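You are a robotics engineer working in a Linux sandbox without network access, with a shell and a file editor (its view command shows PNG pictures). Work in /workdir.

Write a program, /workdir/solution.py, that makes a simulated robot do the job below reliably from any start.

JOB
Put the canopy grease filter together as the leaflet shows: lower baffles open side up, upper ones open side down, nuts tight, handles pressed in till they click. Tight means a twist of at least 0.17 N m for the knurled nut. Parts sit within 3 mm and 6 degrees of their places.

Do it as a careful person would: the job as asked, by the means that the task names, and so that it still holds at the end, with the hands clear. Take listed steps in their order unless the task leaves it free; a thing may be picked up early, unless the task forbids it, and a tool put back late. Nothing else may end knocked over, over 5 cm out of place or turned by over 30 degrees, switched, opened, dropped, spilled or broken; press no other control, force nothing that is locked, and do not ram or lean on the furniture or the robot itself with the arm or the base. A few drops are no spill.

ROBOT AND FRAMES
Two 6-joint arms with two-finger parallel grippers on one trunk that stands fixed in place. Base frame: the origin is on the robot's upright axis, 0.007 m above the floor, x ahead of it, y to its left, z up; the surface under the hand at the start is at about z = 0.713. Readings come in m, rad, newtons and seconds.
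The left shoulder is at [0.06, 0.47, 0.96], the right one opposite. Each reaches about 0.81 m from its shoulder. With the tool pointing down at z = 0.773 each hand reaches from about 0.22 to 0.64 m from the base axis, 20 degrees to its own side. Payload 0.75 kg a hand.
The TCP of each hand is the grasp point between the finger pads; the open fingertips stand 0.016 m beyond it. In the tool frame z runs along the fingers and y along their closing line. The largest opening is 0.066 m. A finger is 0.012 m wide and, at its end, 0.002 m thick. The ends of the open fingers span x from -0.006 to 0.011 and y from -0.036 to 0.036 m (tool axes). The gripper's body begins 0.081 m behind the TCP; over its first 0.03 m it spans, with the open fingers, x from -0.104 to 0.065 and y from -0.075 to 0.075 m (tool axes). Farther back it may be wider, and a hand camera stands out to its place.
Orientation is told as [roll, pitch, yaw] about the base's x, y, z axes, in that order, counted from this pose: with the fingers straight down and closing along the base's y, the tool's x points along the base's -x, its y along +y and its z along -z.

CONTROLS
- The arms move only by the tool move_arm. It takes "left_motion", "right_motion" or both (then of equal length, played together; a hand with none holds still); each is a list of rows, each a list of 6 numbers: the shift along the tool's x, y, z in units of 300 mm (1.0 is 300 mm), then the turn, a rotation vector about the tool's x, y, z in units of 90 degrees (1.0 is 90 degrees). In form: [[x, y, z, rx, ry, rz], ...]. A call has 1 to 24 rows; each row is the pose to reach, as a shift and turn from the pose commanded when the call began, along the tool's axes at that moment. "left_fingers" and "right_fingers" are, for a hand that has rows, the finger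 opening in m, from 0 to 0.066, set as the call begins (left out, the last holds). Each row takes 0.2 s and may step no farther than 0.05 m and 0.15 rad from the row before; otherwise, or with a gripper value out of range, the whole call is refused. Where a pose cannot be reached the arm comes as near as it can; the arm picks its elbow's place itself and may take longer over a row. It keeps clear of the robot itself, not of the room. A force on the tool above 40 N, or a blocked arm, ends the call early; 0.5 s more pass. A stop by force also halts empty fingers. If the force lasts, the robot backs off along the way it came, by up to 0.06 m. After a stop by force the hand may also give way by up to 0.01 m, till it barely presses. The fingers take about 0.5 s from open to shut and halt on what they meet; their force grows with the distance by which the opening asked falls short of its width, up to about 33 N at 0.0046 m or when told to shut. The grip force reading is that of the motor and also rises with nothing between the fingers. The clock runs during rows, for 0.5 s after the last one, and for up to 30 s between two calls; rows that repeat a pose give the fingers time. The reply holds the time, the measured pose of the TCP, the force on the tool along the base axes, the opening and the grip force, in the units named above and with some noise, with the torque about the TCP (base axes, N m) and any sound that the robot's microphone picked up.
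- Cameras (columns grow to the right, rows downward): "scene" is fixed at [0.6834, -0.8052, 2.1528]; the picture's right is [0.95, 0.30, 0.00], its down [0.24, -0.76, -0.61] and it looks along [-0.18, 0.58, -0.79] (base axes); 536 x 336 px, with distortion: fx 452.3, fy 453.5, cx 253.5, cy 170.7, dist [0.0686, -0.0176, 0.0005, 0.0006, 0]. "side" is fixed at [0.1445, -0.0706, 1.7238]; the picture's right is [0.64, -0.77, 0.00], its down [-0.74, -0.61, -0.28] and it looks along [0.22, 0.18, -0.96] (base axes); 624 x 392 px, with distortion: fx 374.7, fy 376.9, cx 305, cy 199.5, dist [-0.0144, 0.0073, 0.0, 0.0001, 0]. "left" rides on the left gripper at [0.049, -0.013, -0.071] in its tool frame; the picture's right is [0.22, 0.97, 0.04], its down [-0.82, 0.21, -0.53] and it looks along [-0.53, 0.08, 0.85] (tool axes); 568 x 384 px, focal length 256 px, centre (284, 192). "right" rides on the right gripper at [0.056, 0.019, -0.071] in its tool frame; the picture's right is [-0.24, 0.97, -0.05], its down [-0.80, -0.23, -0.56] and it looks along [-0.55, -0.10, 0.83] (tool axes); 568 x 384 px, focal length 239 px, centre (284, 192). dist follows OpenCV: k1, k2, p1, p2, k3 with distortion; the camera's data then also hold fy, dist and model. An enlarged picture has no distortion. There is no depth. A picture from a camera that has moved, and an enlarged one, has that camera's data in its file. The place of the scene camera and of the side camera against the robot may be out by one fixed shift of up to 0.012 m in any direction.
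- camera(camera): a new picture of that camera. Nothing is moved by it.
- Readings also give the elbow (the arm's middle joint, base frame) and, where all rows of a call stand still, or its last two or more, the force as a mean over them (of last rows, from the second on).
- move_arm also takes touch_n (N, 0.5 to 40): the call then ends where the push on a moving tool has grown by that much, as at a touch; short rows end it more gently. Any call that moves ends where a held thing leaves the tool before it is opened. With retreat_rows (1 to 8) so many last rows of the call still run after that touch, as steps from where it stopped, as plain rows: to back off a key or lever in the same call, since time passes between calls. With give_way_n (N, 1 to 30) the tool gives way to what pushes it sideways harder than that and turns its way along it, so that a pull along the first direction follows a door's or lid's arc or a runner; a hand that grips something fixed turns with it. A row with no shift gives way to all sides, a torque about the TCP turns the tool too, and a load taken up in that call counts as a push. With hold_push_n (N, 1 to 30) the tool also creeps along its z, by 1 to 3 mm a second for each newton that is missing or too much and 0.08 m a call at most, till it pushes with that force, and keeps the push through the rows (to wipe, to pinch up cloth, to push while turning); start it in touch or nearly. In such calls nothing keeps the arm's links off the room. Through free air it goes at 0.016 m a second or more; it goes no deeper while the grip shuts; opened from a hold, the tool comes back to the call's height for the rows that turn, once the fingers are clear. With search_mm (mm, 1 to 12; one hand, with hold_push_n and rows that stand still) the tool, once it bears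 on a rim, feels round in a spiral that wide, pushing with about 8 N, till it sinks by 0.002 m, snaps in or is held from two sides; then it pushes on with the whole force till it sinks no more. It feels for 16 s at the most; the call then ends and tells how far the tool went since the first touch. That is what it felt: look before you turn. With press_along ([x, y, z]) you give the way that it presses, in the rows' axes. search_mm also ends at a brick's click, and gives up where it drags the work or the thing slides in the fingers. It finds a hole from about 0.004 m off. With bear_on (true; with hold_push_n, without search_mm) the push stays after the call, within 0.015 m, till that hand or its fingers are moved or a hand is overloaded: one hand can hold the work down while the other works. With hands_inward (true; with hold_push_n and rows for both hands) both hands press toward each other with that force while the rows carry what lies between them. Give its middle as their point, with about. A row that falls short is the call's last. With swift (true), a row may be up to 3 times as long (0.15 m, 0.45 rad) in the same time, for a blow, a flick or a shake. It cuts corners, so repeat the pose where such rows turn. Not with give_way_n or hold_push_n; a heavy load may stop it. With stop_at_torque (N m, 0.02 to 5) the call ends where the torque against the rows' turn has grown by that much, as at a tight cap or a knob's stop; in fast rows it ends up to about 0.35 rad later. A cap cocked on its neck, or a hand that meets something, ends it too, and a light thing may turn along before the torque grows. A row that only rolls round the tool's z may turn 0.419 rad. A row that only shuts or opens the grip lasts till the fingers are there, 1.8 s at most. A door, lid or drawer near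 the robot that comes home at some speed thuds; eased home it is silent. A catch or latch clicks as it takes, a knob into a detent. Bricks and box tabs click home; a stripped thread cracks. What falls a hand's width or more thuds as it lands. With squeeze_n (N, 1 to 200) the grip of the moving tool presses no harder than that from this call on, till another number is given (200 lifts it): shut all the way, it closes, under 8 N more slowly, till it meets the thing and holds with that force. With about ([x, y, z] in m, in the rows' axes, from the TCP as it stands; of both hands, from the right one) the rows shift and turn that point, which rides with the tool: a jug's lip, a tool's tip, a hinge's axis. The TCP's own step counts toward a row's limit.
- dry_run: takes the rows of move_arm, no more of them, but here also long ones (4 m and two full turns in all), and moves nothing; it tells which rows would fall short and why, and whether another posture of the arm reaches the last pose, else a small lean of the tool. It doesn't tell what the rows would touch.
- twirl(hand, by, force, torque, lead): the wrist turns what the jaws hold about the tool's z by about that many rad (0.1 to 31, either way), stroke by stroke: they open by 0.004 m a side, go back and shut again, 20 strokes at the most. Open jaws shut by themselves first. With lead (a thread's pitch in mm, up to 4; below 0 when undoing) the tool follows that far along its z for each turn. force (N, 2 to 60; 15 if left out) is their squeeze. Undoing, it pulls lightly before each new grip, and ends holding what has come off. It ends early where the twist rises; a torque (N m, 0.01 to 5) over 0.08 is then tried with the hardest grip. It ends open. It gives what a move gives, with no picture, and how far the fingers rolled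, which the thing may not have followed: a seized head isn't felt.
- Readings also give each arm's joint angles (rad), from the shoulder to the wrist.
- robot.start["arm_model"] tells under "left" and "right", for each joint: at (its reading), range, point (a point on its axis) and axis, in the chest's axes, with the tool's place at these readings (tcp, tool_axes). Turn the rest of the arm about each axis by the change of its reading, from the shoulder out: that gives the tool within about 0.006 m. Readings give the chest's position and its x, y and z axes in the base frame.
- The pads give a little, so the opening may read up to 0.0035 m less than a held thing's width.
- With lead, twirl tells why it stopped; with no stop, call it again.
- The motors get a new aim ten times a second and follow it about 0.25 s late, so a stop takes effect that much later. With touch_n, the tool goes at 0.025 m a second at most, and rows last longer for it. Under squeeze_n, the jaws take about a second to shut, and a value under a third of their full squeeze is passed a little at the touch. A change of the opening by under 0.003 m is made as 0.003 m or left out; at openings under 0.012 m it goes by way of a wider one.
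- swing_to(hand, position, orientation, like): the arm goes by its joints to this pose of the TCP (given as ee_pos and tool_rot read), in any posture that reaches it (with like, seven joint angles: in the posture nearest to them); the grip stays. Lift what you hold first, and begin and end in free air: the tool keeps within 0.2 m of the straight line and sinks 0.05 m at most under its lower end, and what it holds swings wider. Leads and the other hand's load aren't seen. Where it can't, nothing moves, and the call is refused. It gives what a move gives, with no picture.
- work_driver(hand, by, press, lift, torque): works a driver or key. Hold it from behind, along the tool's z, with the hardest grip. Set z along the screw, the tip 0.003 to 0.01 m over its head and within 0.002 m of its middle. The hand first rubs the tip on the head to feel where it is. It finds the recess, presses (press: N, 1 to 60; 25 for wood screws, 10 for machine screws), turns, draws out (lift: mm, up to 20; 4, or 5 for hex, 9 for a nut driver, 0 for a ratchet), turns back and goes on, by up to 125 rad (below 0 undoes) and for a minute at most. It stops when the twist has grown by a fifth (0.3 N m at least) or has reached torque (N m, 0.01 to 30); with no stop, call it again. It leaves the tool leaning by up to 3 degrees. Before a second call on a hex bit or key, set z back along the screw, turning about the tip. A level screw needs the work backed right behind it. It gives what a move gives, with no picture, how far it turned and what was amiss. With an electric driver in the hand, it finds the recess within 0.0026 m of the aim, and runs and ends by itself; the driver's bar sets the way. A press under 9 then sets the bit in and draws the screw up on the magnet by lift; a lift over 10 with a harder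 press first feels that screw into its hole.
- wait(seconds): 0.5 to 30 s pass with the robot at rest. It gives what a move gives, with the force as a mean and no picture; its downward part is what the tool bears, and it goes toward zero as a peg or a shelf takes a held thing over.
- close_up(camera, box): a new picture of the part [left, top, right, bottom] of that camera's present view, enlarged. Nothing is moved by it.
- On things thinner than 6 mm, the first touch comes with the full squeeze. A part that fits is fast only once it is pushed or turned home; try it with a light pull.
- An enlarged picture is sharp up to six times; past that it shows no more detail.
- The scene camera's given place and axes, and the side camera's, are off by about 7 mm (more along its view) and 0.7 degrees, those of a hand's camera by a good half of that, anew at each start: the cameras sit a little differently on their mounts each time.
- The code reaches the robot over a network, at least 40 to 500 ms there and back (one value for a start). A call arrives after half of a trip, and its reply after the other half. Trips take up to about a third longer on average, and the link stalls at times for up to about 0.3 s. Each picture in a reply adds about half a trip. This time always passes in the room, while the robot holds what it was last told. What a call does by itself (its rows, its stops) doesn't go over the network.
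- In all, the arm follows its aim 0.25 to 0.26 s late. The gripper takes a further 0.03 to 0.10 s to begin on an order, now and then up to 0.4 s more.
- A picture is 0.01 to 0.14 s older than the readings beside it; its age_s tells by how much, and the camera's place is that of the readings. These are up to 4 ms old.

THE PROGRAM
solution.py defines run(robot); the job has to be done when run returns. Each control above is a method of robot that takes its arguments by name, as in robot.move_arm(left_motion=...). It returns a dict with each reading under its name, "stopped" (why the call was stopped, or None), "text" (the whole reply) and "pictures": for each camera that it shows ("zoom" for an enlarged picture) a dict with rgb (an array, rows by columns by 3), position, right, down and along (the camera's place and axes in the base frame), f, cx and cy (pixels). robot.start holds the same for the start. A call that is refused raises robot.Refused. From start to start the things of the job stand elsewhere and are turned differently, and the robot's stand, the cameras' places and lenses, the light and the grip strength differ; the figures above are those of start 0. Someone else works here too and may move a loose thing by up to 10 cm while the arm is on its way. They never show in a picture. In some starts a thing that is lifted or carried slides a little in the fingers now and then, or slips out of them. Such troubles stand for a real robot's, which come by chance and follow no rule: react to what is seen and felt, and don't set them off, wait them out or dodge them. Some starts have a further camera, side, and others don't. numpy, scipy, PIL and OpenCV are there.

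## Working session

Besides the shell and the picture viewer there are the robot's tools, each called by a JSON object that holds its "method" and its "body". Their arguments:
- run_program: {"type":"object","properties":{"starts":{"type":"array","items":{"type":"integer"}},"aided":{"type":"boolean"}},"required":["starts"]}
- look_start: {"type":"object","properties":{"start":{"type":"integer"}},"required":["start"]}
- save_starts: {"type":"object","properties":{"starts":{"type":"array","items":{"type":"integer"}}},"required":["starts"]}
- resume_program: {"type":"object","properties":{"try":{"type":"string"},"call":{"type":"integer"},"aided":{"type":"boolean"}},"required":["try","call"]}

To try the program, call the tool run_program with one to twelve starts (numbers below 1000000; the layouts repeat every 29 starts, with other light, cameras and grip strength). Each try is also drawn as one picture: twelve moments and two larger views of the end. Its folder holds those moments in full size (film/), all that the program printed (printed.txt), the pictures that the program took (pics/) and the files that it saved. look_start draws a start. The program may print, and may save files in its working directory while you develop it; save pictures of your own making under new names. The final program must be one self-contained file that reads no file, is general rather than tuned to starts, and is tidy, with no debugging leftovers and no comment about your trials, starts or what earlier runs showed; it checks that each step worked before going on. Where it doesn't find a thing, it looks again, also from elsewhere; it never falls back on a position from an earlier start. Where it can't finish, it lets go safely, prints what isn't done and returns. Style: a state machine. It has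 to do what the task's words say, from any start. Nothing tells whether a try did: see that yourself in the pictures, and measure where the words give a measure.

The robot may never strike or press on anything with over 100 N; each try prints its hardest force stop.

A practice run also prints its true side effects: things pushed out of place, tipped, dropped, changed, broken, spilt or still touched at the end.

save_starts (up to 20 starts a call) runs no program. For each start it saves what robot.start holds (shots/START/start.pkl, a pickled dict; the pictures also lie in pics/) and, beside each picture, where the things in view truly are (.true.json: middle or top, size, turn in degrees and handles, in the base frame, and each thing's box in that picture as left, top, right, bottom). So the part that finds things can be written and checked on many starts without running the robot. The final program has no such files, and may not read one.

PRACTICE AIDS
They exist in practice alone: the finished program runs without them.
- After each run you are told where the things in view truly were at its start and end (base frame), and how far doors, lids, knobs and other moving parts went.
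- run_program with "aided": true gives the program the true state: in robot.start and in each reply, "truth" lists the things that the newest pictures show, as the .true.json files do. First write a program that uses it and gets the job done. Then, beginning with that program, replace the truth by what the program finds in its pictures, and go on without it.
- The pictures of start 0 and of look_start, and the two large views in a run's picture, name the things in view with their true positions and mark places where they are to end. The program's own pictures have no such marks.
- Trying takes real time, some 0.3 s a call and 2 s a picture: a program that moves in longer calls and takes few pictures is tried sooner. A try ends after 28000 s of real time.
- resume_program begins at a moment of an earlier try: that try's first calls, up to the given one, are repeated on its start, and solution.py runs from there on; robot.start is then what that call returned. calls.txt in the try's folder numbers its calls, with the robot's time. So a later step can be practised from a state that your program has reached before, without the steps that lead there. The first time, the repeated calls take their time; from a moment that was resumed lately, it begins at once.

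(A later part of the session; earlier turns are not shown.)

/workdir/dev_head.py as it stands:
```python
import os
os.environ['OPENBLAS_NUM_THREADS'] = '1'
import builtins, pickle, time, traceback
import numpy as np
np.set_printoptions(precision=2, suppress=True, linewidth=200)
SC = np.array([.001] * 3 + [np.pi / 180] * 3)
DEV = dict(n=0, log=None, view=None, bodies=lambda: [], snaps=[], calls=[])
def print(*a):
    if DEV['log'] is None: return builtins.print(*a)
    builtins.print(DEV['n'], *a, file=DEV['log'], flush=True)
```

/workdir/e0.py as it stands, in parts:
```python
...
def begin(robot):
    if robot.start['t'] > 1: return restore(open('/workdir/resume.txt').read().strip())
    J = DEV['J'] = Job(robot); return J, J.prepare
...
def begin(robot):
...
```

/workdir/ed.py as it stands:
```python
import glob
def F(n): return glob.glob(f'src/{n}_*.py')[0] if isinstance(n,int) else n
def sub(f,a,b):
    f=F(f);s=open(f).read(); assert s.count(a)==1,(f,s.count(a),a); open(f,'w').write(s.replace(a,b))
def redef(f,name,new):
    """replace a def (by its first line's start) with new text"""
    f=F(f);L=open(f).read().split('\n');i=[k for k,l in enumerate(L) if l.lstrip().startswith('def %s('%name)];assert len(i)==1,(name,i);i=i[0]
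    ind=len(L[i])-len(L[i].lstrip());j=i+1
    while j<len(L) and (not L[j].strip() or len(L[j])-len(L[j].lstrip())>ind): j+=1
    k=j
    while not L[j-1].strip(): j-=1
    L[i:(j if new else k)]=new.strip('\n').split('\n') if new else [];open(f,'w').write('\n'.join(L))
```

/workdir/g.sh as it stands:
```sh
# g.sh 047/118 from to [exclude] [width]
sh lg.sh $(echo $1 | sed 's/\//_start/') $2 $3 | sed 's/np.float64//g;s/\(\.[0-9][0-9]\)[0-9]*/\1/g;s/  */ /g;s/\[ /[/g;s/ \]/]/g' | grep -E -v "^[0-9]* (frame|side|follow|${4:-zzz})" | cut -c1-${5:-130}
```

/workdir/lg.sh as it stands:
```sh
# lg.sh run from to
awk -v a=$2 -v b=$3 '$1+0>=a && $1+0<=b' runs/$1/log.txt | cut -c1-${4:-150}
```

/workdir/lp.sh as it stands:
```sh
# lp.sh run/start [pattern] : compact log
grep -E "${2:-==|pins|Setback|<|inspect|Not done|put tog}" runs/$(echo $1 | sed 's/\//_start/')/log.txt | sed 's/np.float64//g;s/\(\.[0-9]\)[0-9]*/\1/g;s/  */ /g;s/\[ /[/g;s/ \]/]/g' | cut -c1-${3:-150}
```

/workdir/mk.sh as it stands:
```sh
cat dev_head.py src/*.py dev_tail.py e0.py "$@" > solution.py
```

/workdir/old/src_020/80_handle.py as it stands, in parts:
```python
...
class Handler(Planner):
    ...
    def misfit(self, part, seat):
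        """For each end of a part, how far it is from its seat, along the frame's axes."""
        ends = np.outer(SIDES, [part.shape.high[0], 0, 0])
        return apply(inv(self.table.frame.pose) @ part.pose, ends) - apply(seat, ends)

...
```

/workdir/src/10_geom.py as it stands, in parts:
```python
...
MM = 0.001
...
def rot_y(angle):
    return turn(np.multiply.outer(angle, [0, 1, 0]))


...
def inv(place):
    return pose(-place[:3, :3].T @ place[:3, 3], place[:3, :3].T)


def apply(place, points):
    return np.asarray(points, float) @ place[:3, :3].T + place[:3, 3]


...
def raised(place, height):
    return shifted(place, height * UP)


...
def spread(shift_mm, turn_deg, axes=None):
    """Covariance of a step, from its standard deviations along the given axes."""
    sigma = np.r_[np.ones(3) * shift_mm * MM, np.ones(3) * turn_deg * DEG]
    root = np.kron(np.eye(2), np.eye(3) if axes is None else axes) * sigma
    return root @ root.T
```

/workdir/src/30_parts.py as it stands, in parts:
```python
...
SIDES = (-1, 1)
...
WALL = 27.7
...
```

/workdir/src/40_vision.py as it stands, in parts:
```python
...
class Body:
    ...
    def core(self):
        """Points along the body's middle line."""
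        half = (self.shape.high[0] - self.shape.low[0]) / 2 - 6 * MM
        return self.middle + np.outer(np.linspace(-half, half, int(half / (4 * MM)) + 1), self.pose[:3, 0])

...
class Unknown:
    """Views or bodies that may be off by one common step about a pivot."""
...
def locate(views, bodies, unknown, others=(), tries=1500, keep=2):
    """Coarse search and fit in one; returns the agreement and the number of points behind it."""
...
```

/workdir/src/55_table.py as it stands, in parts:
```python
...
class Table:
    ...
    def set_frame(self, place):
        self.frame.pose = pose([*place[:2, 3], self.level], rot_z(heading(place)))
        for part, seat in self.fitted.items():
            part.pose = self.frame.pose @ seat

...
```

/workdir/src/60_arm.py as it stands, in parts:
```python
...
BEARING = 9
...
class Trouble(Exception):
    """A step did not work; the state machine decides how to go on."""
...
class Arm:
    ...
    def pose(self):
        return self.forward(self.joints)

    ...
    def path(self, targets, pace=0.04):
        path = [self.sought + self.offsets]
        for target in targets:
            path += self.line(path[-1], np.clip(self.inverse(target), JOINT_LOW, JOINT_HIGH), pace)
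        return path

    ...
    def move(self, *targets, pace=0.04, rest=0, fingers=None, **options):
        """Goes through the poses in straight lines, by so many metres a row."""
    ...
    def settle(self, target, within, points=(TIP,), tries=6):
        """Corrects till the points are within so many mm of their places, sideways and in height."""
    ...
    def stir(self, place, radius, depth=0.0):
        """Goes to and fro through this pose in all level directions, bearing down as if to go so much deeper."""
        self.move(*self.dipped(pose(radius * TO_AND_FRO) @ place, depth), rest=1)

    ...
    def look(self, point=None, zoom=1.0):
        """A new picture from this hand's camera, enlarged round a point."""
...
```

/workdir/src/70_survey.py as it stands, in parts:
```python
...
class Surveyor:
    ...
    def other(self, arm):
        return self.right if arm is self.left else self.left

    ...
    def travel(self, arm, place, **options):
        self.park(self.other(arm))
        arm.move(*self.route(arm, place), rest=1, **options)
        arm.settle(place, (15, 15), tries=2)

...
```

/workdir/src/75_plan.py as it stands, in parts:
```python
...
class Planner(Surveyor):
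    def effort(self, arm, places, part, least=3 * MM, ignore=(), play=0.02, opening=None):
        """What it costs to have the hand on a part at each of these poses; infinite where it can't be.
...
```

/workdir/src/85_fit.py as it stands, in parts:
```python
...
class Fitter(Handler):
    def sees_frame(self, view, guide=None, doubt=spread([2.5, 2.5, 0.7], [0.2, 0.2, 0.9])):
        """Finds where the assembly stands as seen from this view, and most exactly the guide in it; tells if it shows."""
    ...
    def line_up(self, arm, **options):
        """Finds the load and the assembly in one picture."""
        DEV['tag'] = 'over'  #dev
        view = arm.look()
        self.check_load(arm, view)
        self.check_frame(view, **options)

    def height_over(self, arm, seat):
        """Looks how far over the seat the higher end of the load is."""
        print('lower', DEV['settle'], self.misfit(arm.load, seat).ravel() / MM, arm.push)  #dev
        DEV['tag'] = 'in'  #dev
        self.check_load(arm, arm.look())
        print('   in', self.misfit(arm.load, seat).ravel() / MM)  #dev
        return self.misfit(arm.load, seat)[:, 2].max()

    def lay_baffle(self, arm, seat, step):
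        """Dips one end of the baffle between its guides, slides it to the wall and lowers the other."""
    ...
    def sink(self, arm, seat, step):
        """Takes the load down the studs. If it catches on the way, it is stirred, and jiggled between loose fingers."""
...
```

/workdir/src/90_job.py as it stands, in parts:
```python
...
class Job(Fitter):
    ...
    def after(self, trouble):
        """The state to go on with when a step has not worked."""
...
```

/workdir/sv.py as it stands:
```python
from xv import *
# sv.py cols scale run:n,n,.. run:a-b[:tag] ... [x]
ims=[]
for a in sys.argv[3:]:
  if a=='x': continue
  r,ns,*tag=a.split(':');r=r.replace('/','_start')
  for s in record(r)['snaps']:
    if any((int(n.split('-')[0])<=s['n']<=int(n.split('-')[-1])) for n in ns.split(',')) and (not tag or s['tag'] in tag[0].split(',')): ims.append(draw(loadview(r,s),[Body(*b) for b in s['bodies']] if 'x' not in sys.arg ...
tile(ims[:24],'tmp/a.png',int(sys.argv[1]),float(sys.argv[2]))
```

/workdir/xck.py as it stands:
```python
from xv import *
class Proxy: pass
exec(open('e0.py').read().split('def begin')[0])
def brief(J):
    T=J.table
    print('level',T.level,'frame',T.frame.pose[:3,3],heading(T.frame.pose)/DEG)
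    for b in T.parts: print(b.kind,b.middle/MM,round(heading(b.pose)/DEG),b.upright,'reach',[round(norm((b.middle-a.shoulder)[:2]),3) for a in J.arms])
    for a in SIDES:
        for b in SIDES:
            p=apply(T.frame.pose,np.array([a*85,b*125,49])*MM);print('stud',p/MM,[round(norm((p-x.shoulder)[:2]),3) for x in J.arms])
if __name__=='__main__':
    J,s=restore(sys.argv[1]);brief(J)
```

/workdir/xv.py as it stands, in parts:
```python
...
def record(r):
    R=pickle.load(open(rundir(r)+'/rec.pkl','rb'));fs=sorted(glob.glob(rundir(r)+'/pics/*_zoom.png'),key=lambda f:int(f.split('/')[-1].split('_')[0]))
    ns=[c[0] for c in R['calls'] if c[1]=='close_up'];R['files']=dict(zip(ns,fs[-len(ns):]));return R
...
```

```bash
cd /workdir && cat > /tmp/p4.py <<'EOF'
import sys; sys.path.insert(0,'.')
from ed import *
redef(85, 'sink', '''    def sink(self, arm, seat, step):
        """Takes the load down the studs. If it catches on the way, it is jiggled between loose fingers."""
        frame = self.table.frame
        for height in np.arange(step.release, step.entry - 9 * MM, 7 * MM)[::-1]:
            arm.move(frame.pose @ raised(seat, height) @ arm.grasp, pace=0.004, rest=1)
            print('sink', self.misfit(arm.load, seat).ravel() / MM, arm.push)  #dev
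            reached = self.misfit(arm.load, seat)[:, 2].mean()
            if reached > height + 5 * MM or arm.push > BEARING:
                break
        place = frame.pose @ raised(seat, max(reached, step.release)) @ arm.grasp
        caught = max(reached, self.height_over(arm, seat) - MM) > 2 * step.release
        arm.move(place, rest=3, fingers=arm.opening + 3.5 * MM)
        for radius in (3.5, 4.5, 5.5) if caught else ():
            peek(self, arm, seat)  #dev
            arm.stir(place, radius * MM)
''')
EOF
python /tmp/p4.py; cat >> e0.py <<'EOF'
def peek(J, arm, seat):
    if not DEV.get('peek'): return
    v = arm.look(); before = J.table.frame.pose; J.sees_frame(v); out = []
    for h in (0, 5.3):
        b = Body(arm.load.kind, J.table.frame.pose @ raised(seat, h * MM))
        s, _ = locate([v], [b], Unknown(b, spread([1, 1, .4], [.2, .2, .3])), (), 500)
        out.append((s, J.misfit(b, seat).mean(0) / MM))
    print('peek', max(out, key=lambda o: o[0])[1], np.array([o[0] for o in out]), 'hand', apply(inv(J.table.frame.pose @ seat), arm.tip) / MM)
    J.table.set_frame(before)
EOF
cat > e13.py <<'EOF'
def main(robot):
    J, state = begin(robot); DEV['peek'] = 1; out = []
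    while len(out) < 12:
        try: state = state()
        except (Trouble, robot.Refused) as t:
            out.append('%d %s' % (DEV['n'], str(t)[4:44])); J.setbacks = J.moves = 0; state = J.after(t)
        if state.__name__ == 'tick_off':
            out.append('ok'); J.moves = 9; state = J.fetch
    builtins.print(out)
EOF
sed -i "/print('holes'/d" src/80_handle.py; ls runs/055_start26/ck | sort -n | tr '\n' ' '; sh mk.sh e13.py
```

```text
62.pkl 86.pkl 108.pkl 132.pkl 144.pkl 166.pkl 183.pkl 208.pkl 229.pkl 234.pkl 246.pkl 311.pkl 329.pkl 362.pkl 384.pkl 407.pkl 430.pkl 455.pkl 486.pkl 521.pkl 533.pkl 573.pkl 584.pkl 622.pkl 648.pkl 684.pkl 699.pkl 719.pkl 804.pkl 900.pkl 917.pkl 998.pkl 1008.pkl 1094.pkl 1121.pkl 1152.pkl 
```

```bash
cd /workdir && cat > e13.py <<'EOF'
def main(robot):
    J, state = begin(robot); DEV['peek'] = 1; out = []
    old = Planner.effort
    Planner.effort = lambda s, arm, places, part, least=3 * MM, ignore=(), **k: old(s, arm, places, part, least, [*ignore, *s.table.fitted], **k)
    while len(out) < 14:
        try: state = state()
        except (Trouble, robot.Refused) as t:
            out.append('%d %s' % (DEV['n'], str(t)[4:44])); J.setbacks = J.moves = 0; state = J.after(t)
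        if state.__name__ == 'tick_off':
            out.append('ok'); J.moves = 9; state = J.fetch
    builtins.print(out)
EOF
sh mk.sh e13.py; echo /workdir/runs/055_start26/ck/533.pkl > resume.txt
```

```text
(no output)
```

{"method": "resume_program", "body": {"try": "055_start26", "call": 533}}

```text
start 26: the program ran to its end; ended at 1933 s after 481 calls; force stops 0; side effects: none; picture: runs/056_start26/film.png
truly, at the start (base frame, m): 
truly, at the end (base frame, m): filter frame middle [0.412, 0.168, 0.743], turned -98.0 degrees; baffle middle [0.406, 0.12, 0.728], turned -98.0 degrees; baffle middle [0.411, 0.168, 0.728], turned -98.0 degrees; baffle middle [0.419, 0.215, 0.728], turned -98.0 degrees; baffle middle [0.4, 0.074, 0.728], turned 82.0 degrees; baffle middle [0.425, 0.263, 0.728], turned -98.0 degrees; baffle middle [0.422, 0.239, 0.747], turned 82.0 degrees; baffle middle [0.403, 0.096, 0.747], turned 82.0 degrees; baffle middle [0.408, 0.144, 0.747], turned 82.0 degrees; baffle middle [0.415, 0.191, 0.747], turned 82.0 degrees; spacer comb middle [0.327, 0.179, 0.744], turned -98.0 degrees; clamp bar middle [0.495, 0.156, 0.758], turned -98.0 degrees; spacer comb middle [0.496, 0.156, 0.744], turned -98.0 degrees; clamp bar middle [0.328, 0.179, 0.758], turned -98.0 degrees; filter handle middle [0.559, 0.164, 0.739], turned 71.0 degrees; filter handle middle [0.593, 0.152, 0.739], turned 71.0 degrees
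['ok', 'ok', 'ok', 'ok', 'ok', 'ok', 'ok', '286 strip has slipped out of the fingers', 'ok', 'ok', 'ok', 'ok', 'ok', 'ok']
calls 481 real 1495 cpu 70
```

```bash
cd /workdir && sh lp.sh 056/26 "peek|sink|inspect|Setback" 130
```

```text
23 sink [0.5 1.0 5.2 0.8 1.0 5.4] 18.3
26 peek [0.8 0.1 5.3] [0.5 0.7] hand [-1.2 -2.4 7.5]
28 peek [0.4 0.8 -0.2] [0.8 0.6] hand [-1.2 -2.2 5.9]
30 peek [0.4 0.8 -0.2] [0.8 0.6] hand [-1.5 -2.2 5.8]
40 inspect strip 0.8 0 [0.2 0.1 0.1 0.4 0.1 0.1] 0.4
65 sink [0.8 1.1 4.7 0.8 1.1 5.0] 14.8
68 peek [0.6 0.1 5.1] [0.5 0.7] hand [-1.1 -2.4 9.1]
70 peek [0.5 0.8 0.0] [0.8 0.5] hand [-0.7 -1.9 7.0]
72 peek [0.4 0.7 -0.0] [0.8 0.6] hand [0.1 -2.1 8.2]
81 inspect strip 0.8 0 [0.4 0.2 0.2 0.3 0.2 0.1] 0.4
111 sink [0.6 0.3 3.7 0.3 0.3 3.1] 4.6
114 peek [0.7 1.2 4.9] [0.6 0.6] hand [-0.0 -1.5 5.2]
116 peek [0.7 1.0 4.7] [0.6 0.7] hand [-0.3 -1.9 6.7]
118 peek [1.2 0.3 0.8] [0.6 0.6] hand [-1.1 -2.4 5.4]
127 inspect strip 0.8 0 [0.4 -0.0 0.1 0.4 -0.0 0.1] -0.1
147 sink [-0.2 1.0 0.0 -0.3 1.0 1.2] 3.1
157 inspect strip 0.8 0 [-0.3 0.3 -0.0 0.4 0.3 -0.0] -0.9
182 sink [0.8 0.6 5.2 0.5 0.6 5.3] 18.0
185 peek [0.5 0.2 5.0] [0.5 0.8] hand [0.3 -0.8 6.2]
187 peek [0.6 0.4 5.1] [0.5 0.8] hand [-1.1 -2.4 7.0]
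189 peek [0.4 0.6 -0.1] [0.8 0.6] hand [-0.8 -0.8 5.4]
198 inspect strip 0.8 0 [0.6 0.1 0.1 0.3 0.1 0.1] -0.0
217 sink [-0.5 0.5 3.2 -1.0 0.5 2.8] 5.5
220 peek [-0.4 -0.0 -0.] [0.7 0.6] hand [-0.3 0.0 4.6]
222 peek [0.2 0.3 0.1] [0.7 0.5] hand [-0.2 -0.2 4.2]
224 peek [-0.2 0.7 -0.0] [0.7 0.6] hand [-1.4 -0.2 4.0]
233 inspect strip 0.8 0 [0.6 0.9 -0.0 0.4 0.9 0.0] -0.2
263 sink [-0.4 1.1 4.1 -1.0 1.1 3.0] 7.6
266 peek [-0.1 0.7 -0.1] [0.8 0.6] hand [-0.3 0.0 5.0]
268 peek [0.8 1.1 -0.0] [0.7 0.4] hand [0.0 -1.3 5.0]
270 peek [-3.0 0.7 0.2] [0.8 0.5] hand [0.5 1.8 5.9]
279 inspect strip 0.8 0 [0.3 0.8 0.0 0.5 0.8 -0.0] 0.7
286 Setback: the strip has slipped out of the fingers
304 inspect strip 0.8 0 [-0.1 0.8 0.1 0.0 0.8 0.1] 0.2
327 sink [0.9 0.6 4.5 0.6 0.6 6.0] 17.3
330 peek [-0.0 0.1 5.7] [0.5 0.7] hand [-0.0 -0.4 7.1]
332 peek [0.1 0.6 -0.0] [0.8 0.6] hand [-0.0 -0.4 7.2]
334 peek [0.2 0.7 -0.1] [0.8 0.6] hand [0.3 -0.6 6.2]
343 inspect strip 0.8 0 [0.3 0.5 0.1 0.3 0.5 0.0] -0.0
366 sink [0.3 -0.1 1.6 0.2 -0.1 1.5] 2.9
376 inspect strip 0.8 0 [0.0 -0.2 0.2 0.3 -0.2 0.1] -0.2
396 sink [0.4 0.6 5.8 1.4 0.6 5.1] 19.7
399 peek [-0.2 0.1 5.5] [0.5 0.8] hand [0.6 0.2 4.7]
401 peek [-0.3 0.0 5.3] [0.5 0.8] hand [-0.3 -0.7 4.8]
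403 peek [0.3 0.7 -0.2] [0.8 0.6] hand [-0.3 -0.5 5.9]
412 inspect strip 0.9 0 [0.7 0.4 0.0 0.6 0.4 -0.0] 0.0
432 sink [0.2 0.1 2.1 -1.3 0.1 1.6] 2.3
442 inspect strip 0.8 0 [0.0 -0.1 0.0 -0.6 -0.1 -0.0] -0.3
465 sink [0.1 0.1 1.4 0.0 0.1 2.8] 2.0
468 peek [0.9 -0.1 0.5] [0.7 0.6] hand [-0.3 -1.1 4.3]
470 peek [0.8 0.1 0.1] [0.8 0.5] hand [-1.3 -2.3 2.8]
472 peek [0.9 -0.1 0.3] [0.8 0.5] hand [-0.9 -2.3 3.2]
481 inspect strip 0.9 0 [0.7 -0.1 0.1 0.4 -0.1 0.1] 0.4
```

```bash
cd /workdir && grep -n "force" runs/055_start25/log.txt | head; sh g.sh 055/25 170 240 "guesses|perch" | cut -c1-160; sh g.sh 055/20 205 240 "guesses|perch"
```

```text
368:757   < move_arm stopped in row 12 (right hand): the force on the tool passed its limit at 4 
177 inspect baffle 0.73 0 [0.14 -0.23 -0.07 0.14 -0.43 -0.08] -0.5
177 == fetch lower baffles 2.42 left [0.34 -0.08] [0. 0. 4.53] [-0.17 0.14 -0.98]
179 confirm baffle 0.78 [-1.08 0.24 -0.3 0.16 -0.1 0.53]
182 take left baffle room 15.8 (0, array([1.63, 2.14])) (0, array([0.93, 0.26])) w 29.49 4.3 [0.21 0.18 0.46 0.45 -0.38 -0.13]
184 load [0.82 0.72] 0.27 [0.18 -0.78 -0.81 0.41 0.13 -0.02]
186 load [0.76 0.78] 0.29 [-2.1 0.76 -0.73 3.6 -0.01 -0.05]
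189 lower (1, array([1.08, 0.22])) [3.55 -0.83 6.94 3.56 -1.85 6.2] 21.6
190 load [0.72 0.86] 0.31 [1.08 0.61 0.59 3.78 -4.18 -0.34]
190 in [2.7 -2.25 0.7 3.13 -1.88 13.55]
192 load [0.88 0.82] 0.29 [-0.36 -0. 0.05 -0.06 0.18 0.08]
194 lower (0, array([1.1 , 0.57])) [3.86 -1.11 9.29 3.87 -1.5 7.69] 22.5
195 load [0.57 0.87] 0.31 [1.57 0.19 -1.65 1.21 -5.05 0.31]
195 in [2.46 -1.27 -0.67 3.06 -2.77 14.4]
197 load [0.86 0.8] 0.28 [-0.42 -0.04 0.03 -0.19 0.3 0.1]
199 lower (0, array([1.13, 0.76])) [4.29 -0.82 7.71 4.29 -2.01 6.25] 14.0
200 load [0.62 0.84] 0.30 [1.42 0.12 0.23 0.67 -5.07 0.05]
200 in [2.85 -1.15 -0.29 3.46 -2.49 14.96]
202 load [0.87 0.81] 0.29 [-0.37 -0.01 0.08 -0.07 0.31 0.05]
204 lower (0, array([0.47, 0.32])) [4.91 -1.31 8.24 4.92 -2.03 6.28] 12.9
205 load [0.61 0.83] 0.30 [1.13 0.06 -0.11 0.46 -5.16 0.26]
205 in [3.58 -1.03 -0.78 4.19 -2.4 14.45]
206 Setback: the baffle does not go in
207 spot 86 0.87 [0.36 -0.05]
209 load [0.85 0.78] 0.29 [-0.09 -0.04 0.01 -0.03 0.2 0.04]
226 review 0.05 5
226 found baffle [358.62 -48.37 6.1] 160 [-0. -0. 1.]
226 baffle 0.80 | 0.41
226 == fetch lower baffles 0.72 left [0.36 -0.05] [0. 0. 4.] [-0.17 0. -0.98]
228 confirm baffle 0.83 [-0.25 0.45 -1.08 0.15 0.02 -0.01]
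234 take left baffle room 15.8 (1, array([0.32, 1.57])) (2, array([0.55, 0.41])) w 29.0 -0.8 [0.09 -0.02 0.09 0.04 -0.05 -0.15]
236 load [0.83 0.78] 0.30 [-0.29 -0.18 0.09 0.25 -0.06 -0.23]
238 load [0.8 0.75] 0.28 [-0.04 0.05 0.01 0.14 -0.08 0.03]
240 lower (0, array([1.29, 1.22])) [-1.11 -0.44 0.2 -1.11 -0.35 0.21] 4.6
205 == fetch lower baffles 1.18 left [0.31 -0.07] [0. 0. 9.] [-0.17 0. -0.98]
208 confirm baffle 0.8 [0.14 0.81 -0.5 -0.18 0.03 0.07]
212 take left baffle room 15.8 (1, array([1.1, 1.8])) (0, array([1.76, 0.15])) w 29.1 5.4 [1.92 0.52 -0.26 -0.07 0.2 0.39]
214 load [0.9 0.85] 0.30 [0.2 0.07 -0.64 0.37 0.39 0.16]
216 load [0.91] 0.30 [-0.22 -0.02 -0.13 0.11 0.06 0.04]
220 lower (2, array([1.09, 1.03])) [5.14 -2.4 8.58 5.16 -1.56 5.88] 17.6
221 load [0.63 0.81] 0.29 [0.33 0.13 0.1 0.68 -5.16 0.11]
221 in [4.79 -2.76 0.44 5.33 -1.76 14.83]
223 load [0.88 0.82] 0.30 [-0.36 -0.04 0.06 -0.03 0.26 0.05]
225 lower (0, array([0.77, 0.87])) [4.73 -2.16 8.4 4.75 -1.8 5.37] 17.1
226 load [0.57 0.82] 0.30 [0.82 0.15 0.1 0.54 -5.5 0.02]
226 in [3.87 -2.38 -0.7 4.48 -2.06 14.54]
228 load [0.88 0.82] 0.30 [-0.27 -0.06 0.08 -0.16 0.38 0.04]
230 lower (0, array([0.5 , 0.49])) [5.18 -1.82 7.29 5.19 -1.89 5.06] 10.3
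231 load [0.53 0.84] 0.30 [1.43 0.04 0.18 0.05 -5.28 0.19]
231 in [3.59 -1.65 -1.48 4.21 -1.97 13.89]
233 load [0.89 0.84] 0.30 [-0.14 -0.02 0.09 -0.03 0.22 0.03]
235 lower (0, array([1.17, 0.3])) [6.15 -1.2 11.1 6.2 -2.61 7.05] 14.4
236 load [0.54 0.83] 0.31 [1.63 0.01 -2.84 0.08 -5.82 0.04]
236 in [4.46 -1.54 -1.13 5.06 -2.7 14.08]
237 Setback: the baffle does not go in
238 spot 600 0.96 [0.33 -0.02]
240 load [0.89 0.84] 0.30 [-0.27 -0.03 0.08 -0.02 0.35 0.13]
```

```bash
cd /workdir && sh lg.sh 055_start20 195 275 | grep -E "frame|follow| in " | cut -c1-150; python sv.py 3 1.0 055/20:216-228
```

```text
216 frame 0.78 1002 [ 1.13 -0.01 -1.22  0.36  0.06  0.  ] [ 0.08  0.1  -0.04 -0.07  0.02  0.03] [  0.83 221.  ]
221    in [ 4.79 -2.76  0.44  5.33 -1.76 14.83]
223 frame 0.78 962 [ 4.39 -0.25  0.43  0.12 -0.05 -1.31] [ 0.18  0.1   0.   -0.07  0.01  0.07] [  0.83 217.  ]
226    in [ 3.87 -2.38 -0.7   4.48 -2.06 14.54]
228 frame 0.79 995 [ 3.41 -0.35 -0.06  0.06 -0.05 -1.18] [-0.65 -0.3   0.7  -0.09 -0.03 -0.06] [  0.83 247.  ]
231    in [ 3.59 -1.65 -1.48  4.21 -1.97 13.89]
233 frame 0.78 1023 [ 3.43  0.03 -0.67  0.06 -0.04 -0.91] [-0.47 -0.3   0.59 -0.07 -0.03 -0.11] [  0.83 262.  ]
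236    in [ 4.46 -1.54 -1.13  5.06 -2.7  14.08]
257 follow 0.74 [ 3.67 -0.01 -0.13 -0.38  0.19 -1.18]
266 frame 0.77 1043 [ 0.13  0.25 -0.82  0.34  0.06 -0.2 ] [ 0.12 -0.19  0.52 -0.01 -0.01  0.05] [  0.9 237. ]
272    in [-0.74  0.32  1.6  -0.74  1.1   1.85]
```

View /workdir/tmp/a.png

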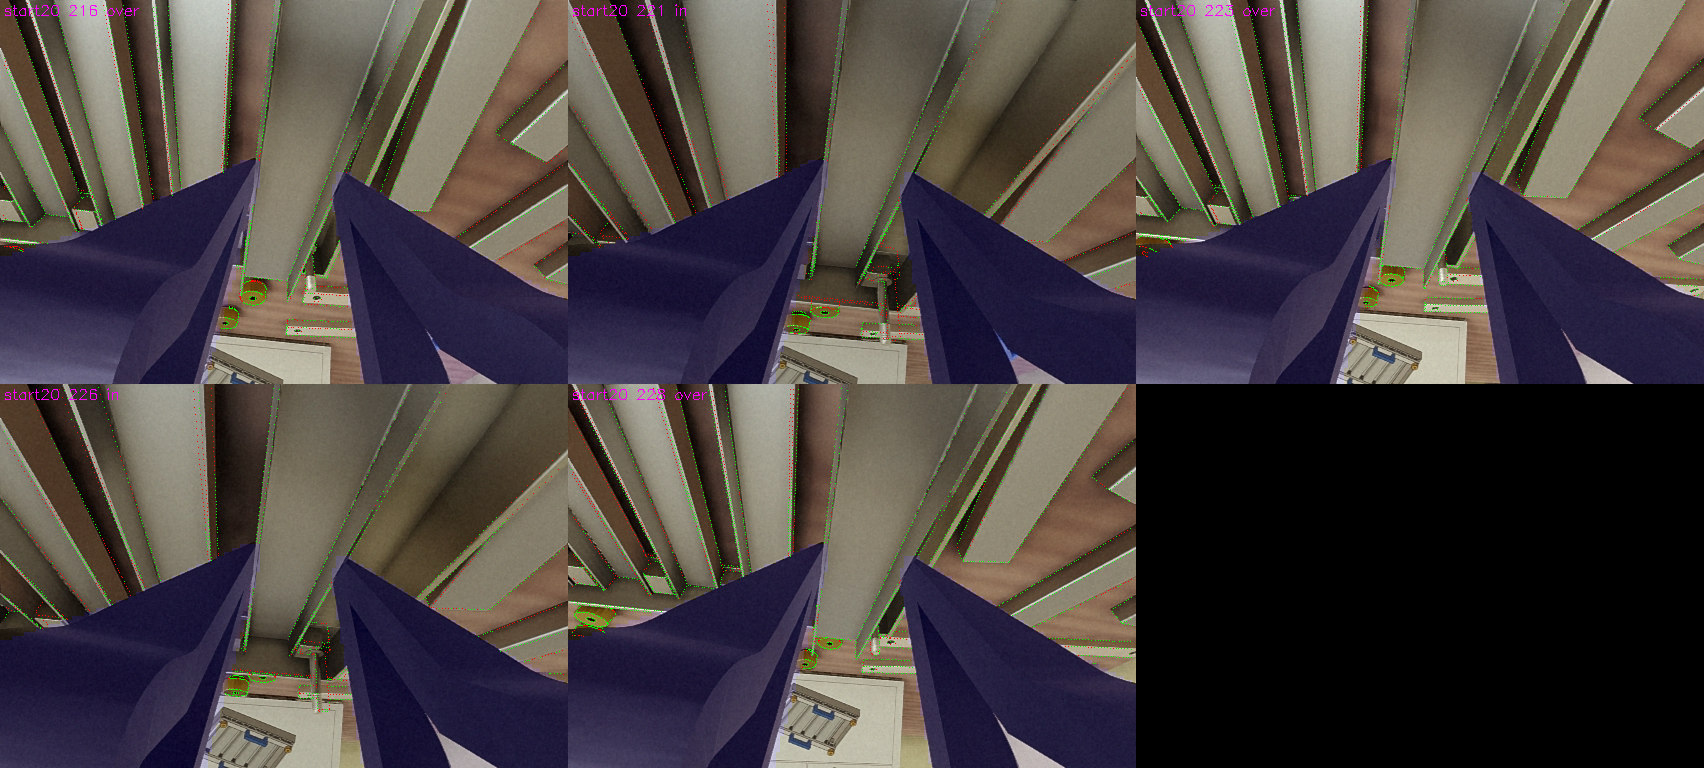

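```bash
cd /workdir && sh g.sh 055/25 715 790 "guesses|perch" 200; cat xcalls.py | head -20
```

```text
717 < move_arm stopped in row 15 (left hand): the torque grew by the amount asked; the com 
720 nut 0.79 [0.38 -1.83 1.39] [-0.23 -0.9 0.19]
735 tight [0.24 0.26 0.28 0.12 0.18 0.18 0.17 0.11 0.1 0.16 0.19 0.26 0.35] 0.05 0.02
737 == fetch nuts 0.0 right [0.36 -0.03] [-2.47 -2.47 3.] [0. 0. -1.]
740 confirm nut 0.92 [-1.3 1.05 0.37 -0.02 -0.01 -0.]
746 take right nut room 15.8 (1, array([0.95, 0.78])) (2, array([0.88, 0.2])) w 22.8 0.4 [0.33 0.37 0.36 0.34 -0.14 -0.4]
748 load [0.87 0.81] 0 [0.39 0.47 0.04 0. -0. 0.]
752 load [0.88 0.87] 0 [-0.3 -0.31 0.54 -0.04 0.03 -0.]
756 on [1.05 3.1 -1.85 -2.47 4.96 2.84] [-1.13 0.2 7.62] 3.9
757 < move_arm stopped in row 12 (right hand): the force on the tool passed its limit at 4 
757 rolled [-0.29 1.29 6.16]
758 pulled [1.47 4.29 19.52] -4.3
759 load [0.93] 0 [-1.12 -1.01 0.03 -0.01 0.01 0.]
759 seen [1.16 3.03 18.75]
763 load [0.88 0.87] 0 [-0.34 -0.3 0.66 -0.03 0.03 0.]
767 on [0.78 -11.58 4.22 1.27 -4.32 2.87] [-1.62 0.06 8.76] 5.6
768 rolled [-0.8 1.66 7.36]
769 pulled [-1.15 1.7 7.38] -11.2
770 load [0.91] 0 [-0.32 -0.26 -0.11 -0.01 0.02 0.]
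770 seen [-0.88 -0.28 4.48]
774 nut 0.87 [0.62 0.38 -0.] [0.21 0.08 5.2]
781 nut 0.87 [0.7 0.53 0.83] [0.25 0.15 4.58]
789 nut 0.89 [0.69 0.43 0.38] [0.26 0.09 3.51]
from xck import *
r,ab=sys.argv[1].replace('/','_start').split(':');a,b=map(int,ab.split('-'))
for n,name,kw,rep in record(r)['calls']:
    if a<=n<=b and name!='close_up':
        h='left' if 'left_motion' in kw else 'right'
        print(n,h[0],len(kw[h+'_motion']),(np.array(kw[h+'_motion'][-1])*np.repeat([300,90],3)).round(1),{k:round(v,4) for k,v in kw.items() if 'motion' not in k},(np.array(rep[h+'_ee_pos'])*1000).round(1),'F',rep[h+'_ft_force'],'w',round(rep[h+'_grip_width']*1000,1))
```

```bash
cd /workdir && python - <<'EOF'
from xck import *
for n,name,kw,rep in record('055_start25')['calls']:
    if n in (756,757,758): print(n, rep['text'][:900]); print()
EOF
python sv.py 3 1.0 055/25:748-771
```

```text
756 t: 1287.2
left_ee_pos: [0.3177, 0.4731, 0.9961]
left_tool_rot: [0.007, 0.01, 0.007]
left_ft_force: [0.9, -0.3, -4.6]
left_wrist_torque: [0.0, -0.2, 0.0]
left_grip_width: 0.0324
left_grip_force: 0.1
left_joint angles: [-0.007, -0.302, 0.0, 2.103, -0.007, 1.353, 0.0]
left_elbow: [0.0279, 0.47, 1.2639]
right_ee_pos: [0.3011, 0.03, 0.7905]
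right_tool_rot: [0.042, 0.0, -2.302]
right_ft_force: [-4.0, -10.5, 3.9]
right_wrist_torque: [0.07, -0.16, 0.02]
right_grip_width: 0.0228
right_grip_force: 33.1
right_joint angles: [1.136, 0.925, 0.0, 0.997, -0.042, 1.23, -2.831]
right_elbow: [0.1759, -0.2201, 1.093]
right joints allow a turn about the tool's z of: [5.76, -0.175]
chest position: [0.0002, 0.0, 0.9599]
chest axes: [[1.0, 0.0, 0.0], [0.0, 1.0, 0.0], [0.0, 0.0, 1.0]]

757 t: 1290.0
left_ee_pos: [0.3177, 0.4728, 0.9962]
left_tool_rot: [0.005, 0.01, 0.007]
left_ft_force: [0.2, 0.0, 0.6]
left_wrist_torque: [0.07, 0.05, 0.01]
left_grip_width: 0.0324
left_grip_force: 0.1
left_joint angles: [-0.007, -0.302, 0.0, 2.101, -0.005, 1.353, 0.0]
left_elbow: [0.0269, 0.4702, 1.2643]
right_ee_pos: [0.3008, 0.0304, 0.789]
right_tool_rot: [-0.03, -0.023, 0.108]
right_ft_force: [1.7, 5.3, -0.8]
right_wrist_torque: [-0.12, 0.04, 0.0]
right_grip_width: 0.0226
right_grip_force: 33.0
right_joint angles: [1.134, 0.93, 0.0, 0.991, -0.037, 1.234, 1.037]
right_elbow: [0.1771, -0.2199, 1.091]
right joints allow a turn about the tool's z of: [1.92, -4.014]
chest position: [0.0002, 0.0, 0.9599]
chest axes: [[1.0, 0.0, 0.0], [0.0, 1.0, 0.0], [0.0, 0.0, 1.0]]
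stops so far: 1, the hardest at 40 N
stopped in row 12 (right hand): the force on the tool passed its limit at 40 N (the reading

758 t: 1291.4
left_ee_pos: [0.3177, 0.4727, 0.9962]
left_tool_rot: [0.005, 0.01, 0.007]
left_ft_force: [0.2, -0.5, -0.1]
left_wrist_torque: [0.05, 0.02, 0.01]
left_grip_width: 0.0324
left_grip_force: 0.1
left_joint angles: [-0.007, -0.302, 0.0, 2.101, -0.005, 1.353, 0.0]
left_elbow: [0.0269, 0.4702, 1.2643]
right_ee_pos: [0.3022, 0.0333, 0.8023]
right_tool_rot: [-0.012, -0.035, 0.117]
right_ft_force: [1.5, 1.6, -4.3]
right_wrist_torque: [0.2, -0.02, 0.03]
right_grip_width: 0.0226
right_grip_force: 33.3
right_joint angles: [1.134, 0.906, 0.0, 0.991, -0.037, 1.237, 1.03]
right_elbow: [0.1751, -0.2231, 1.098]
right joints allow a turn about the tool's z of: [1.92, -4.014]
chest position: [0.0002, 0.0, 0.9599]
chest axes: [[1.0, 0.0, 0.0], [0.0, 1.0, 0.0], [0.0, 0.0, 1.0]]
stops so far: 1, the hardest at 40 N
```

View /workdir/tmp/a.png

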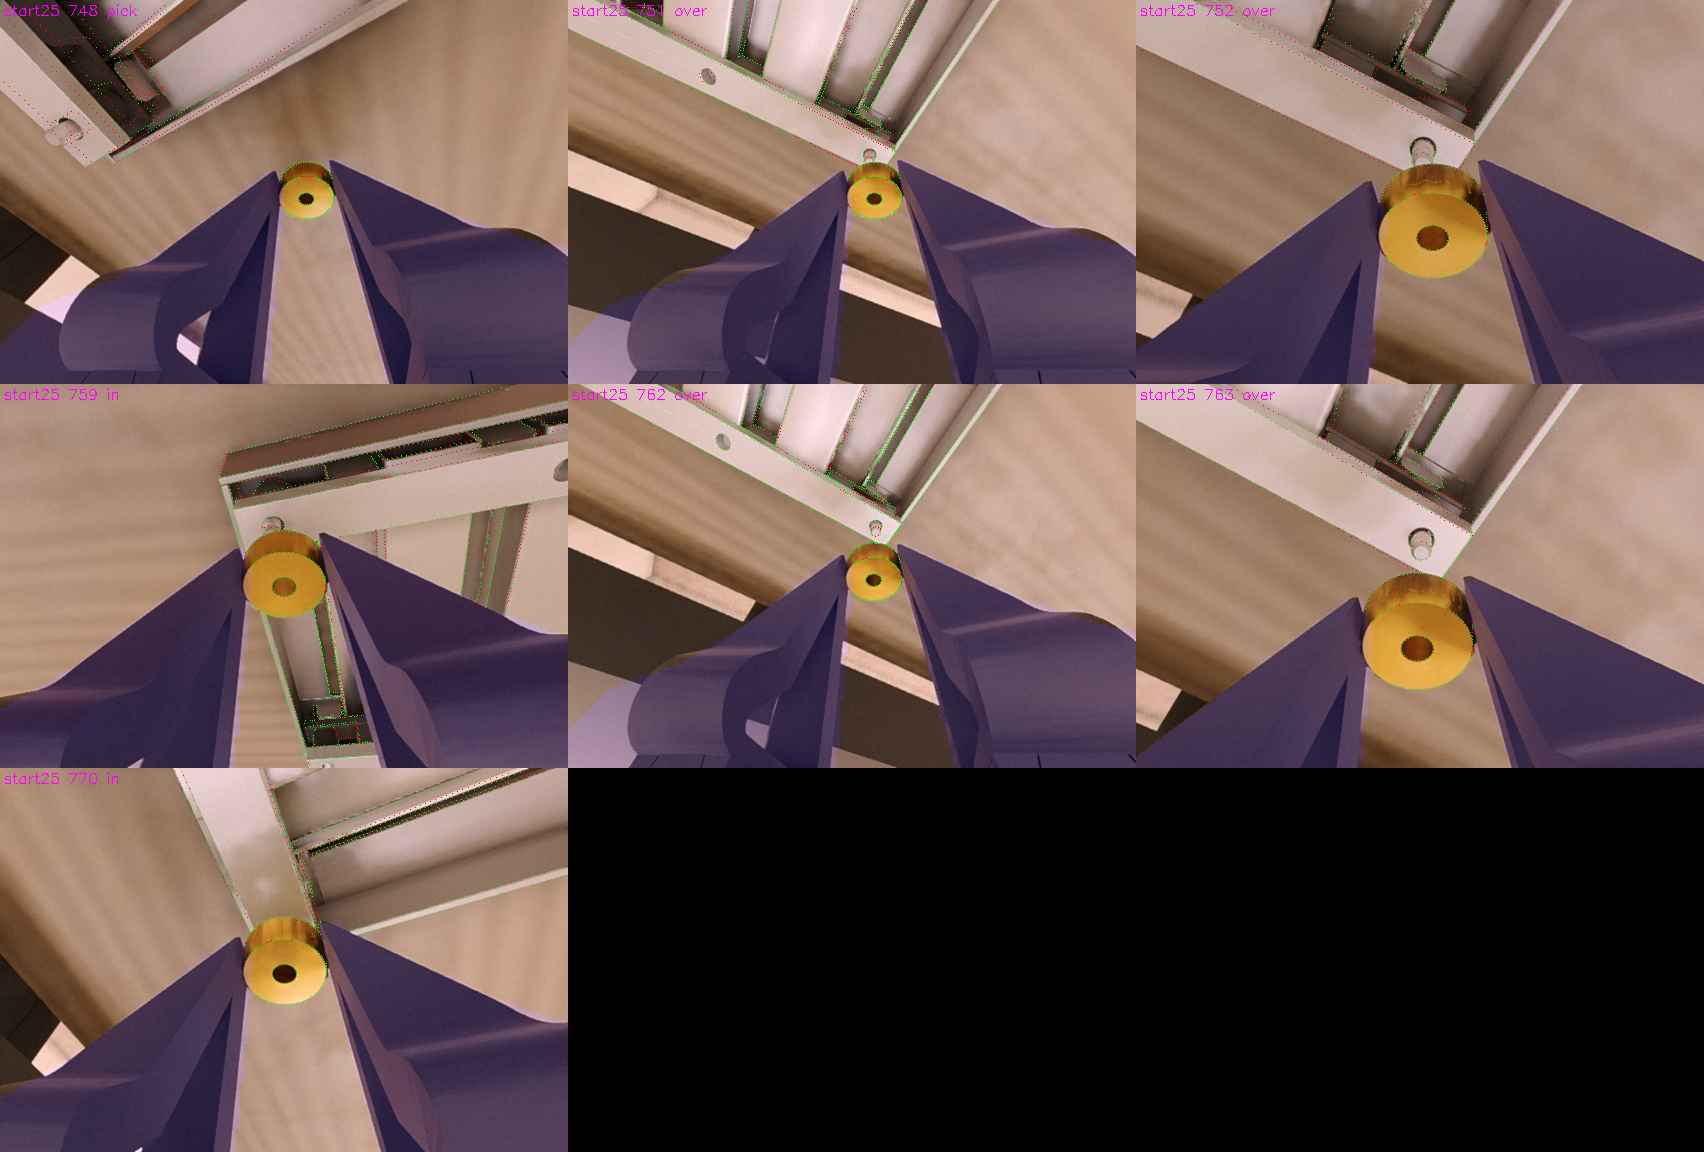

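```bash
cd /workdir && cat > /tmp/p5.py <<'EOF'
import sys; sys.path.insert(0,'.')
from ed import *
redef(85, 'lay_baffle', '''    def lay_baffle(self, arm, seat, step):
        """Dips one end of the baffle between its guides, shoves it against the wall and lowers the other.
        If that lands on the far wall the next shove is longer; if on a guide, the frame has turned, and it is shorter."""
        part, frame = arm.load, self.table.frame
        half, low, bottom = part.shape.high[0], step.entry / 4, apply(seat, part.shape.corners)[:, 2].min()
        slope, shove = (step.entry + 7 * MM - low) / (2 * half), 3 * MM

        def way(end):
            hinge = pose([end * half, 0, bottom])
            stages = [(-5 * MM, step.entry + 13 * MM, slope), (-5 * MM, step.entry + 5 * MM, slope), (-5 * MM, low, slope),
                      (shove - MM, low, slope), (shove, low, 0), (0, step.release, 0)]
            moves = [pose([end * ahead, 0, height], rot_y(end * tilt)) for ahead, height, tilt in stages]
            return frame.pose @ hinge @ moves @ inv(hinge) @ seat @ arm.grasp

        end = min(SIDES, key=lambda end: self.effort(arm, way(end)[3:4], part, 0)[0])
        self.travel(arm, way(end)[0])
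        for _ in range(4):
            self.line_up(arm)
            above, ready, *rest = way(end)
            arm.move(ready, pace=0.006, rest=1)
            arm.settle(ready, (1.5, 1.5), apply(inv(arm.pose), part.core[[0, -1]]))
            arm.move(*rest, pace=0.003, rest=1)
            height = self.height_over(arm, seat)
            if height < step.release + 5 * MM:
                return
            shove += 1.5 * MM if abs(bottom + height - WALL * MM) < 4 * MM else -2.5 * MM
            arm.move(raised(arm.pose, step.entry), above, pace=0.008, rest=1)
        raise Trouble("the baffle does not go in")
''')
EOF
python /tmp/p5.py; sh g.sh 055/21 352 445 "guesses|perch|load|take|lower" 150
```

```text
360 in [0.02 -1.87 -0.63 0.01 -1.83 1.73]
369 inspect baffle 0.65 0 [0.15 0.13 0.19 0.15 0.17 0.2] 0.5
369 == fetch upper baffles 3.94 left [0.24 0.52] [0. 0. 9.77] [-0.17 -0.14 0.98]
371 confirm baffle 0.84 [-0.27 -0.12 -0.98 0.17 0.07 -0.3]
379 Setback: the frame is not where it was
381 spot 600 0.7 [0.37 0.]
400 review 0.05 5
400 confirm nut 0.51 [-0.13 0.01 -0.01 0. 0. -0.01]
400 found baffle [364.54 -8.42 33.52] -179 [-0.29 0.07 -0.95]
400 baffle 0.77 | 0.40
400 == fetch upper baffles 1.1 left [0.36 -0.01] [0. 0. 5.3] [0. 0. 1.]
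402 confirm baffle 0.82 [0.1 0.39 -0.65 -1.63 -0.04 -0.25]
415 in [2.44 -0.72 -0.36 2.51 -0.11 4.97]
424 inspect baffle 0.7 0 [0.23 -0.94 0.03 0.23 -0.77 0.03] 1.0
424 == clear nut inf
424 == drag nut [0.52 0.09] inf
424 Setback: no hand can get at the nut
424 == clear nut inf
424 == drag nut [0.52 0.09] inf
424 Setback: no hand can get at the nut
424 == clear nut inf
424 == drag nut [0.52 0.09] inf
424 Setback: no hand can get at the nut
424 == clear nut inf
424 == drag nut [0.52 0.09] inf
424 Setback: no hand can get at the nut
424 == clear nut inf
424 == drag nut [0.52 0.09] inf
424 Setback: no hand can get at the nut
437 review 0.05 5
437 found nut [579.89 78.08 6.08] 6 [-0. -0. 1.]
437 nut 0.77/0.17 |
437 == fetch upper baffles 7.0 left [0.38 0.36] [0. 0. 10.3] [0. 0. 1.]
439 confirm baffle 0.86 [-0.41 0.87 -0.65 0.11 0.12 -0.22]
```

```bash
cd /workdir && sh lg.sh 055_start21 369 402 | cut -c1-150; python sv.py 3 1.0 055/21:371-402
```

```text
369 frame 0.61 1002 [-0.61 -0.59 -0.35  0.5  -0.06 -0.1 ] [-0.12 -0.5   0.42 -0.06  0.02  0.12] [  0.72 197.  ]
369 perch [ 0.   -0.19 -0.11 -0.22 -0.19 -0.17 -0.19]
369 inspect baffle 0.65 0 [0.15 0.13 0.19 0.15 0.17 0.2 ] 0.5
369 == fetch upper baffles 3.94 left [0.24 0.52] [0.   0.   9.77] [-0.17 -0.14  0.98]
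371 confirm baffle 0.84 [-0.27 -0.12 -0.98  0.17  0.07 -0.3 ]
375 take left baffle room 9.8 (1, array([1.84, 0.84])) (0, array([2.75, 0.63])) w 30.4 13.6 [-1.55 -1.35 -1.01 -0.27  0.58  0.1 ]
377 load [0.64 0.74] 0.29651595213231396 [1.04 0.82 2.65 5.59 0.39 0.21]
379 load [0.47 0.62] 0.17927118754866167 [-1.91  0.02  0.63  1.15 12.69  0.84]
379 frame 0.15 806 [-0.25  4.21  0.5   0.22 -0.    1.25] [-0.01 -0.08 -0.21 -0.    0.   -0.  ] [  0.27 130.  ]
379 Setback: the frame is not where it was
381 spot 600 0.7 [0.37 0.  ]
384 load [0.7  0.65] 0.2511356404496263 [ 0.95 -0.03  0.83 -0.28 -0.37 -0.35]
400 review 0.05 5
400 follow 0.65 [  96.39 -154.46   -0.4     0.      0.03   19.96]
400 confirm nut 0.51 [-0.13  0.01 -0.01  0.    0.   -0.01]
400 guesses [0.3  0.24 0.23 0.23 0.21 0.21]
400 found baffle [364.54  -8.42  33.52] -179 [-0.29  0.07 -0.95]
400 baffle 0.77 | 0.40
400 == fetch upper baffles 1.1 left [ 0.36 -0.01] [0.  0.  5.3] [0. 0. 1.]
402 confirm baffle 0.82 [ 0.1   0.39 -0.65 -1.63 -0.04 -0.25]
```

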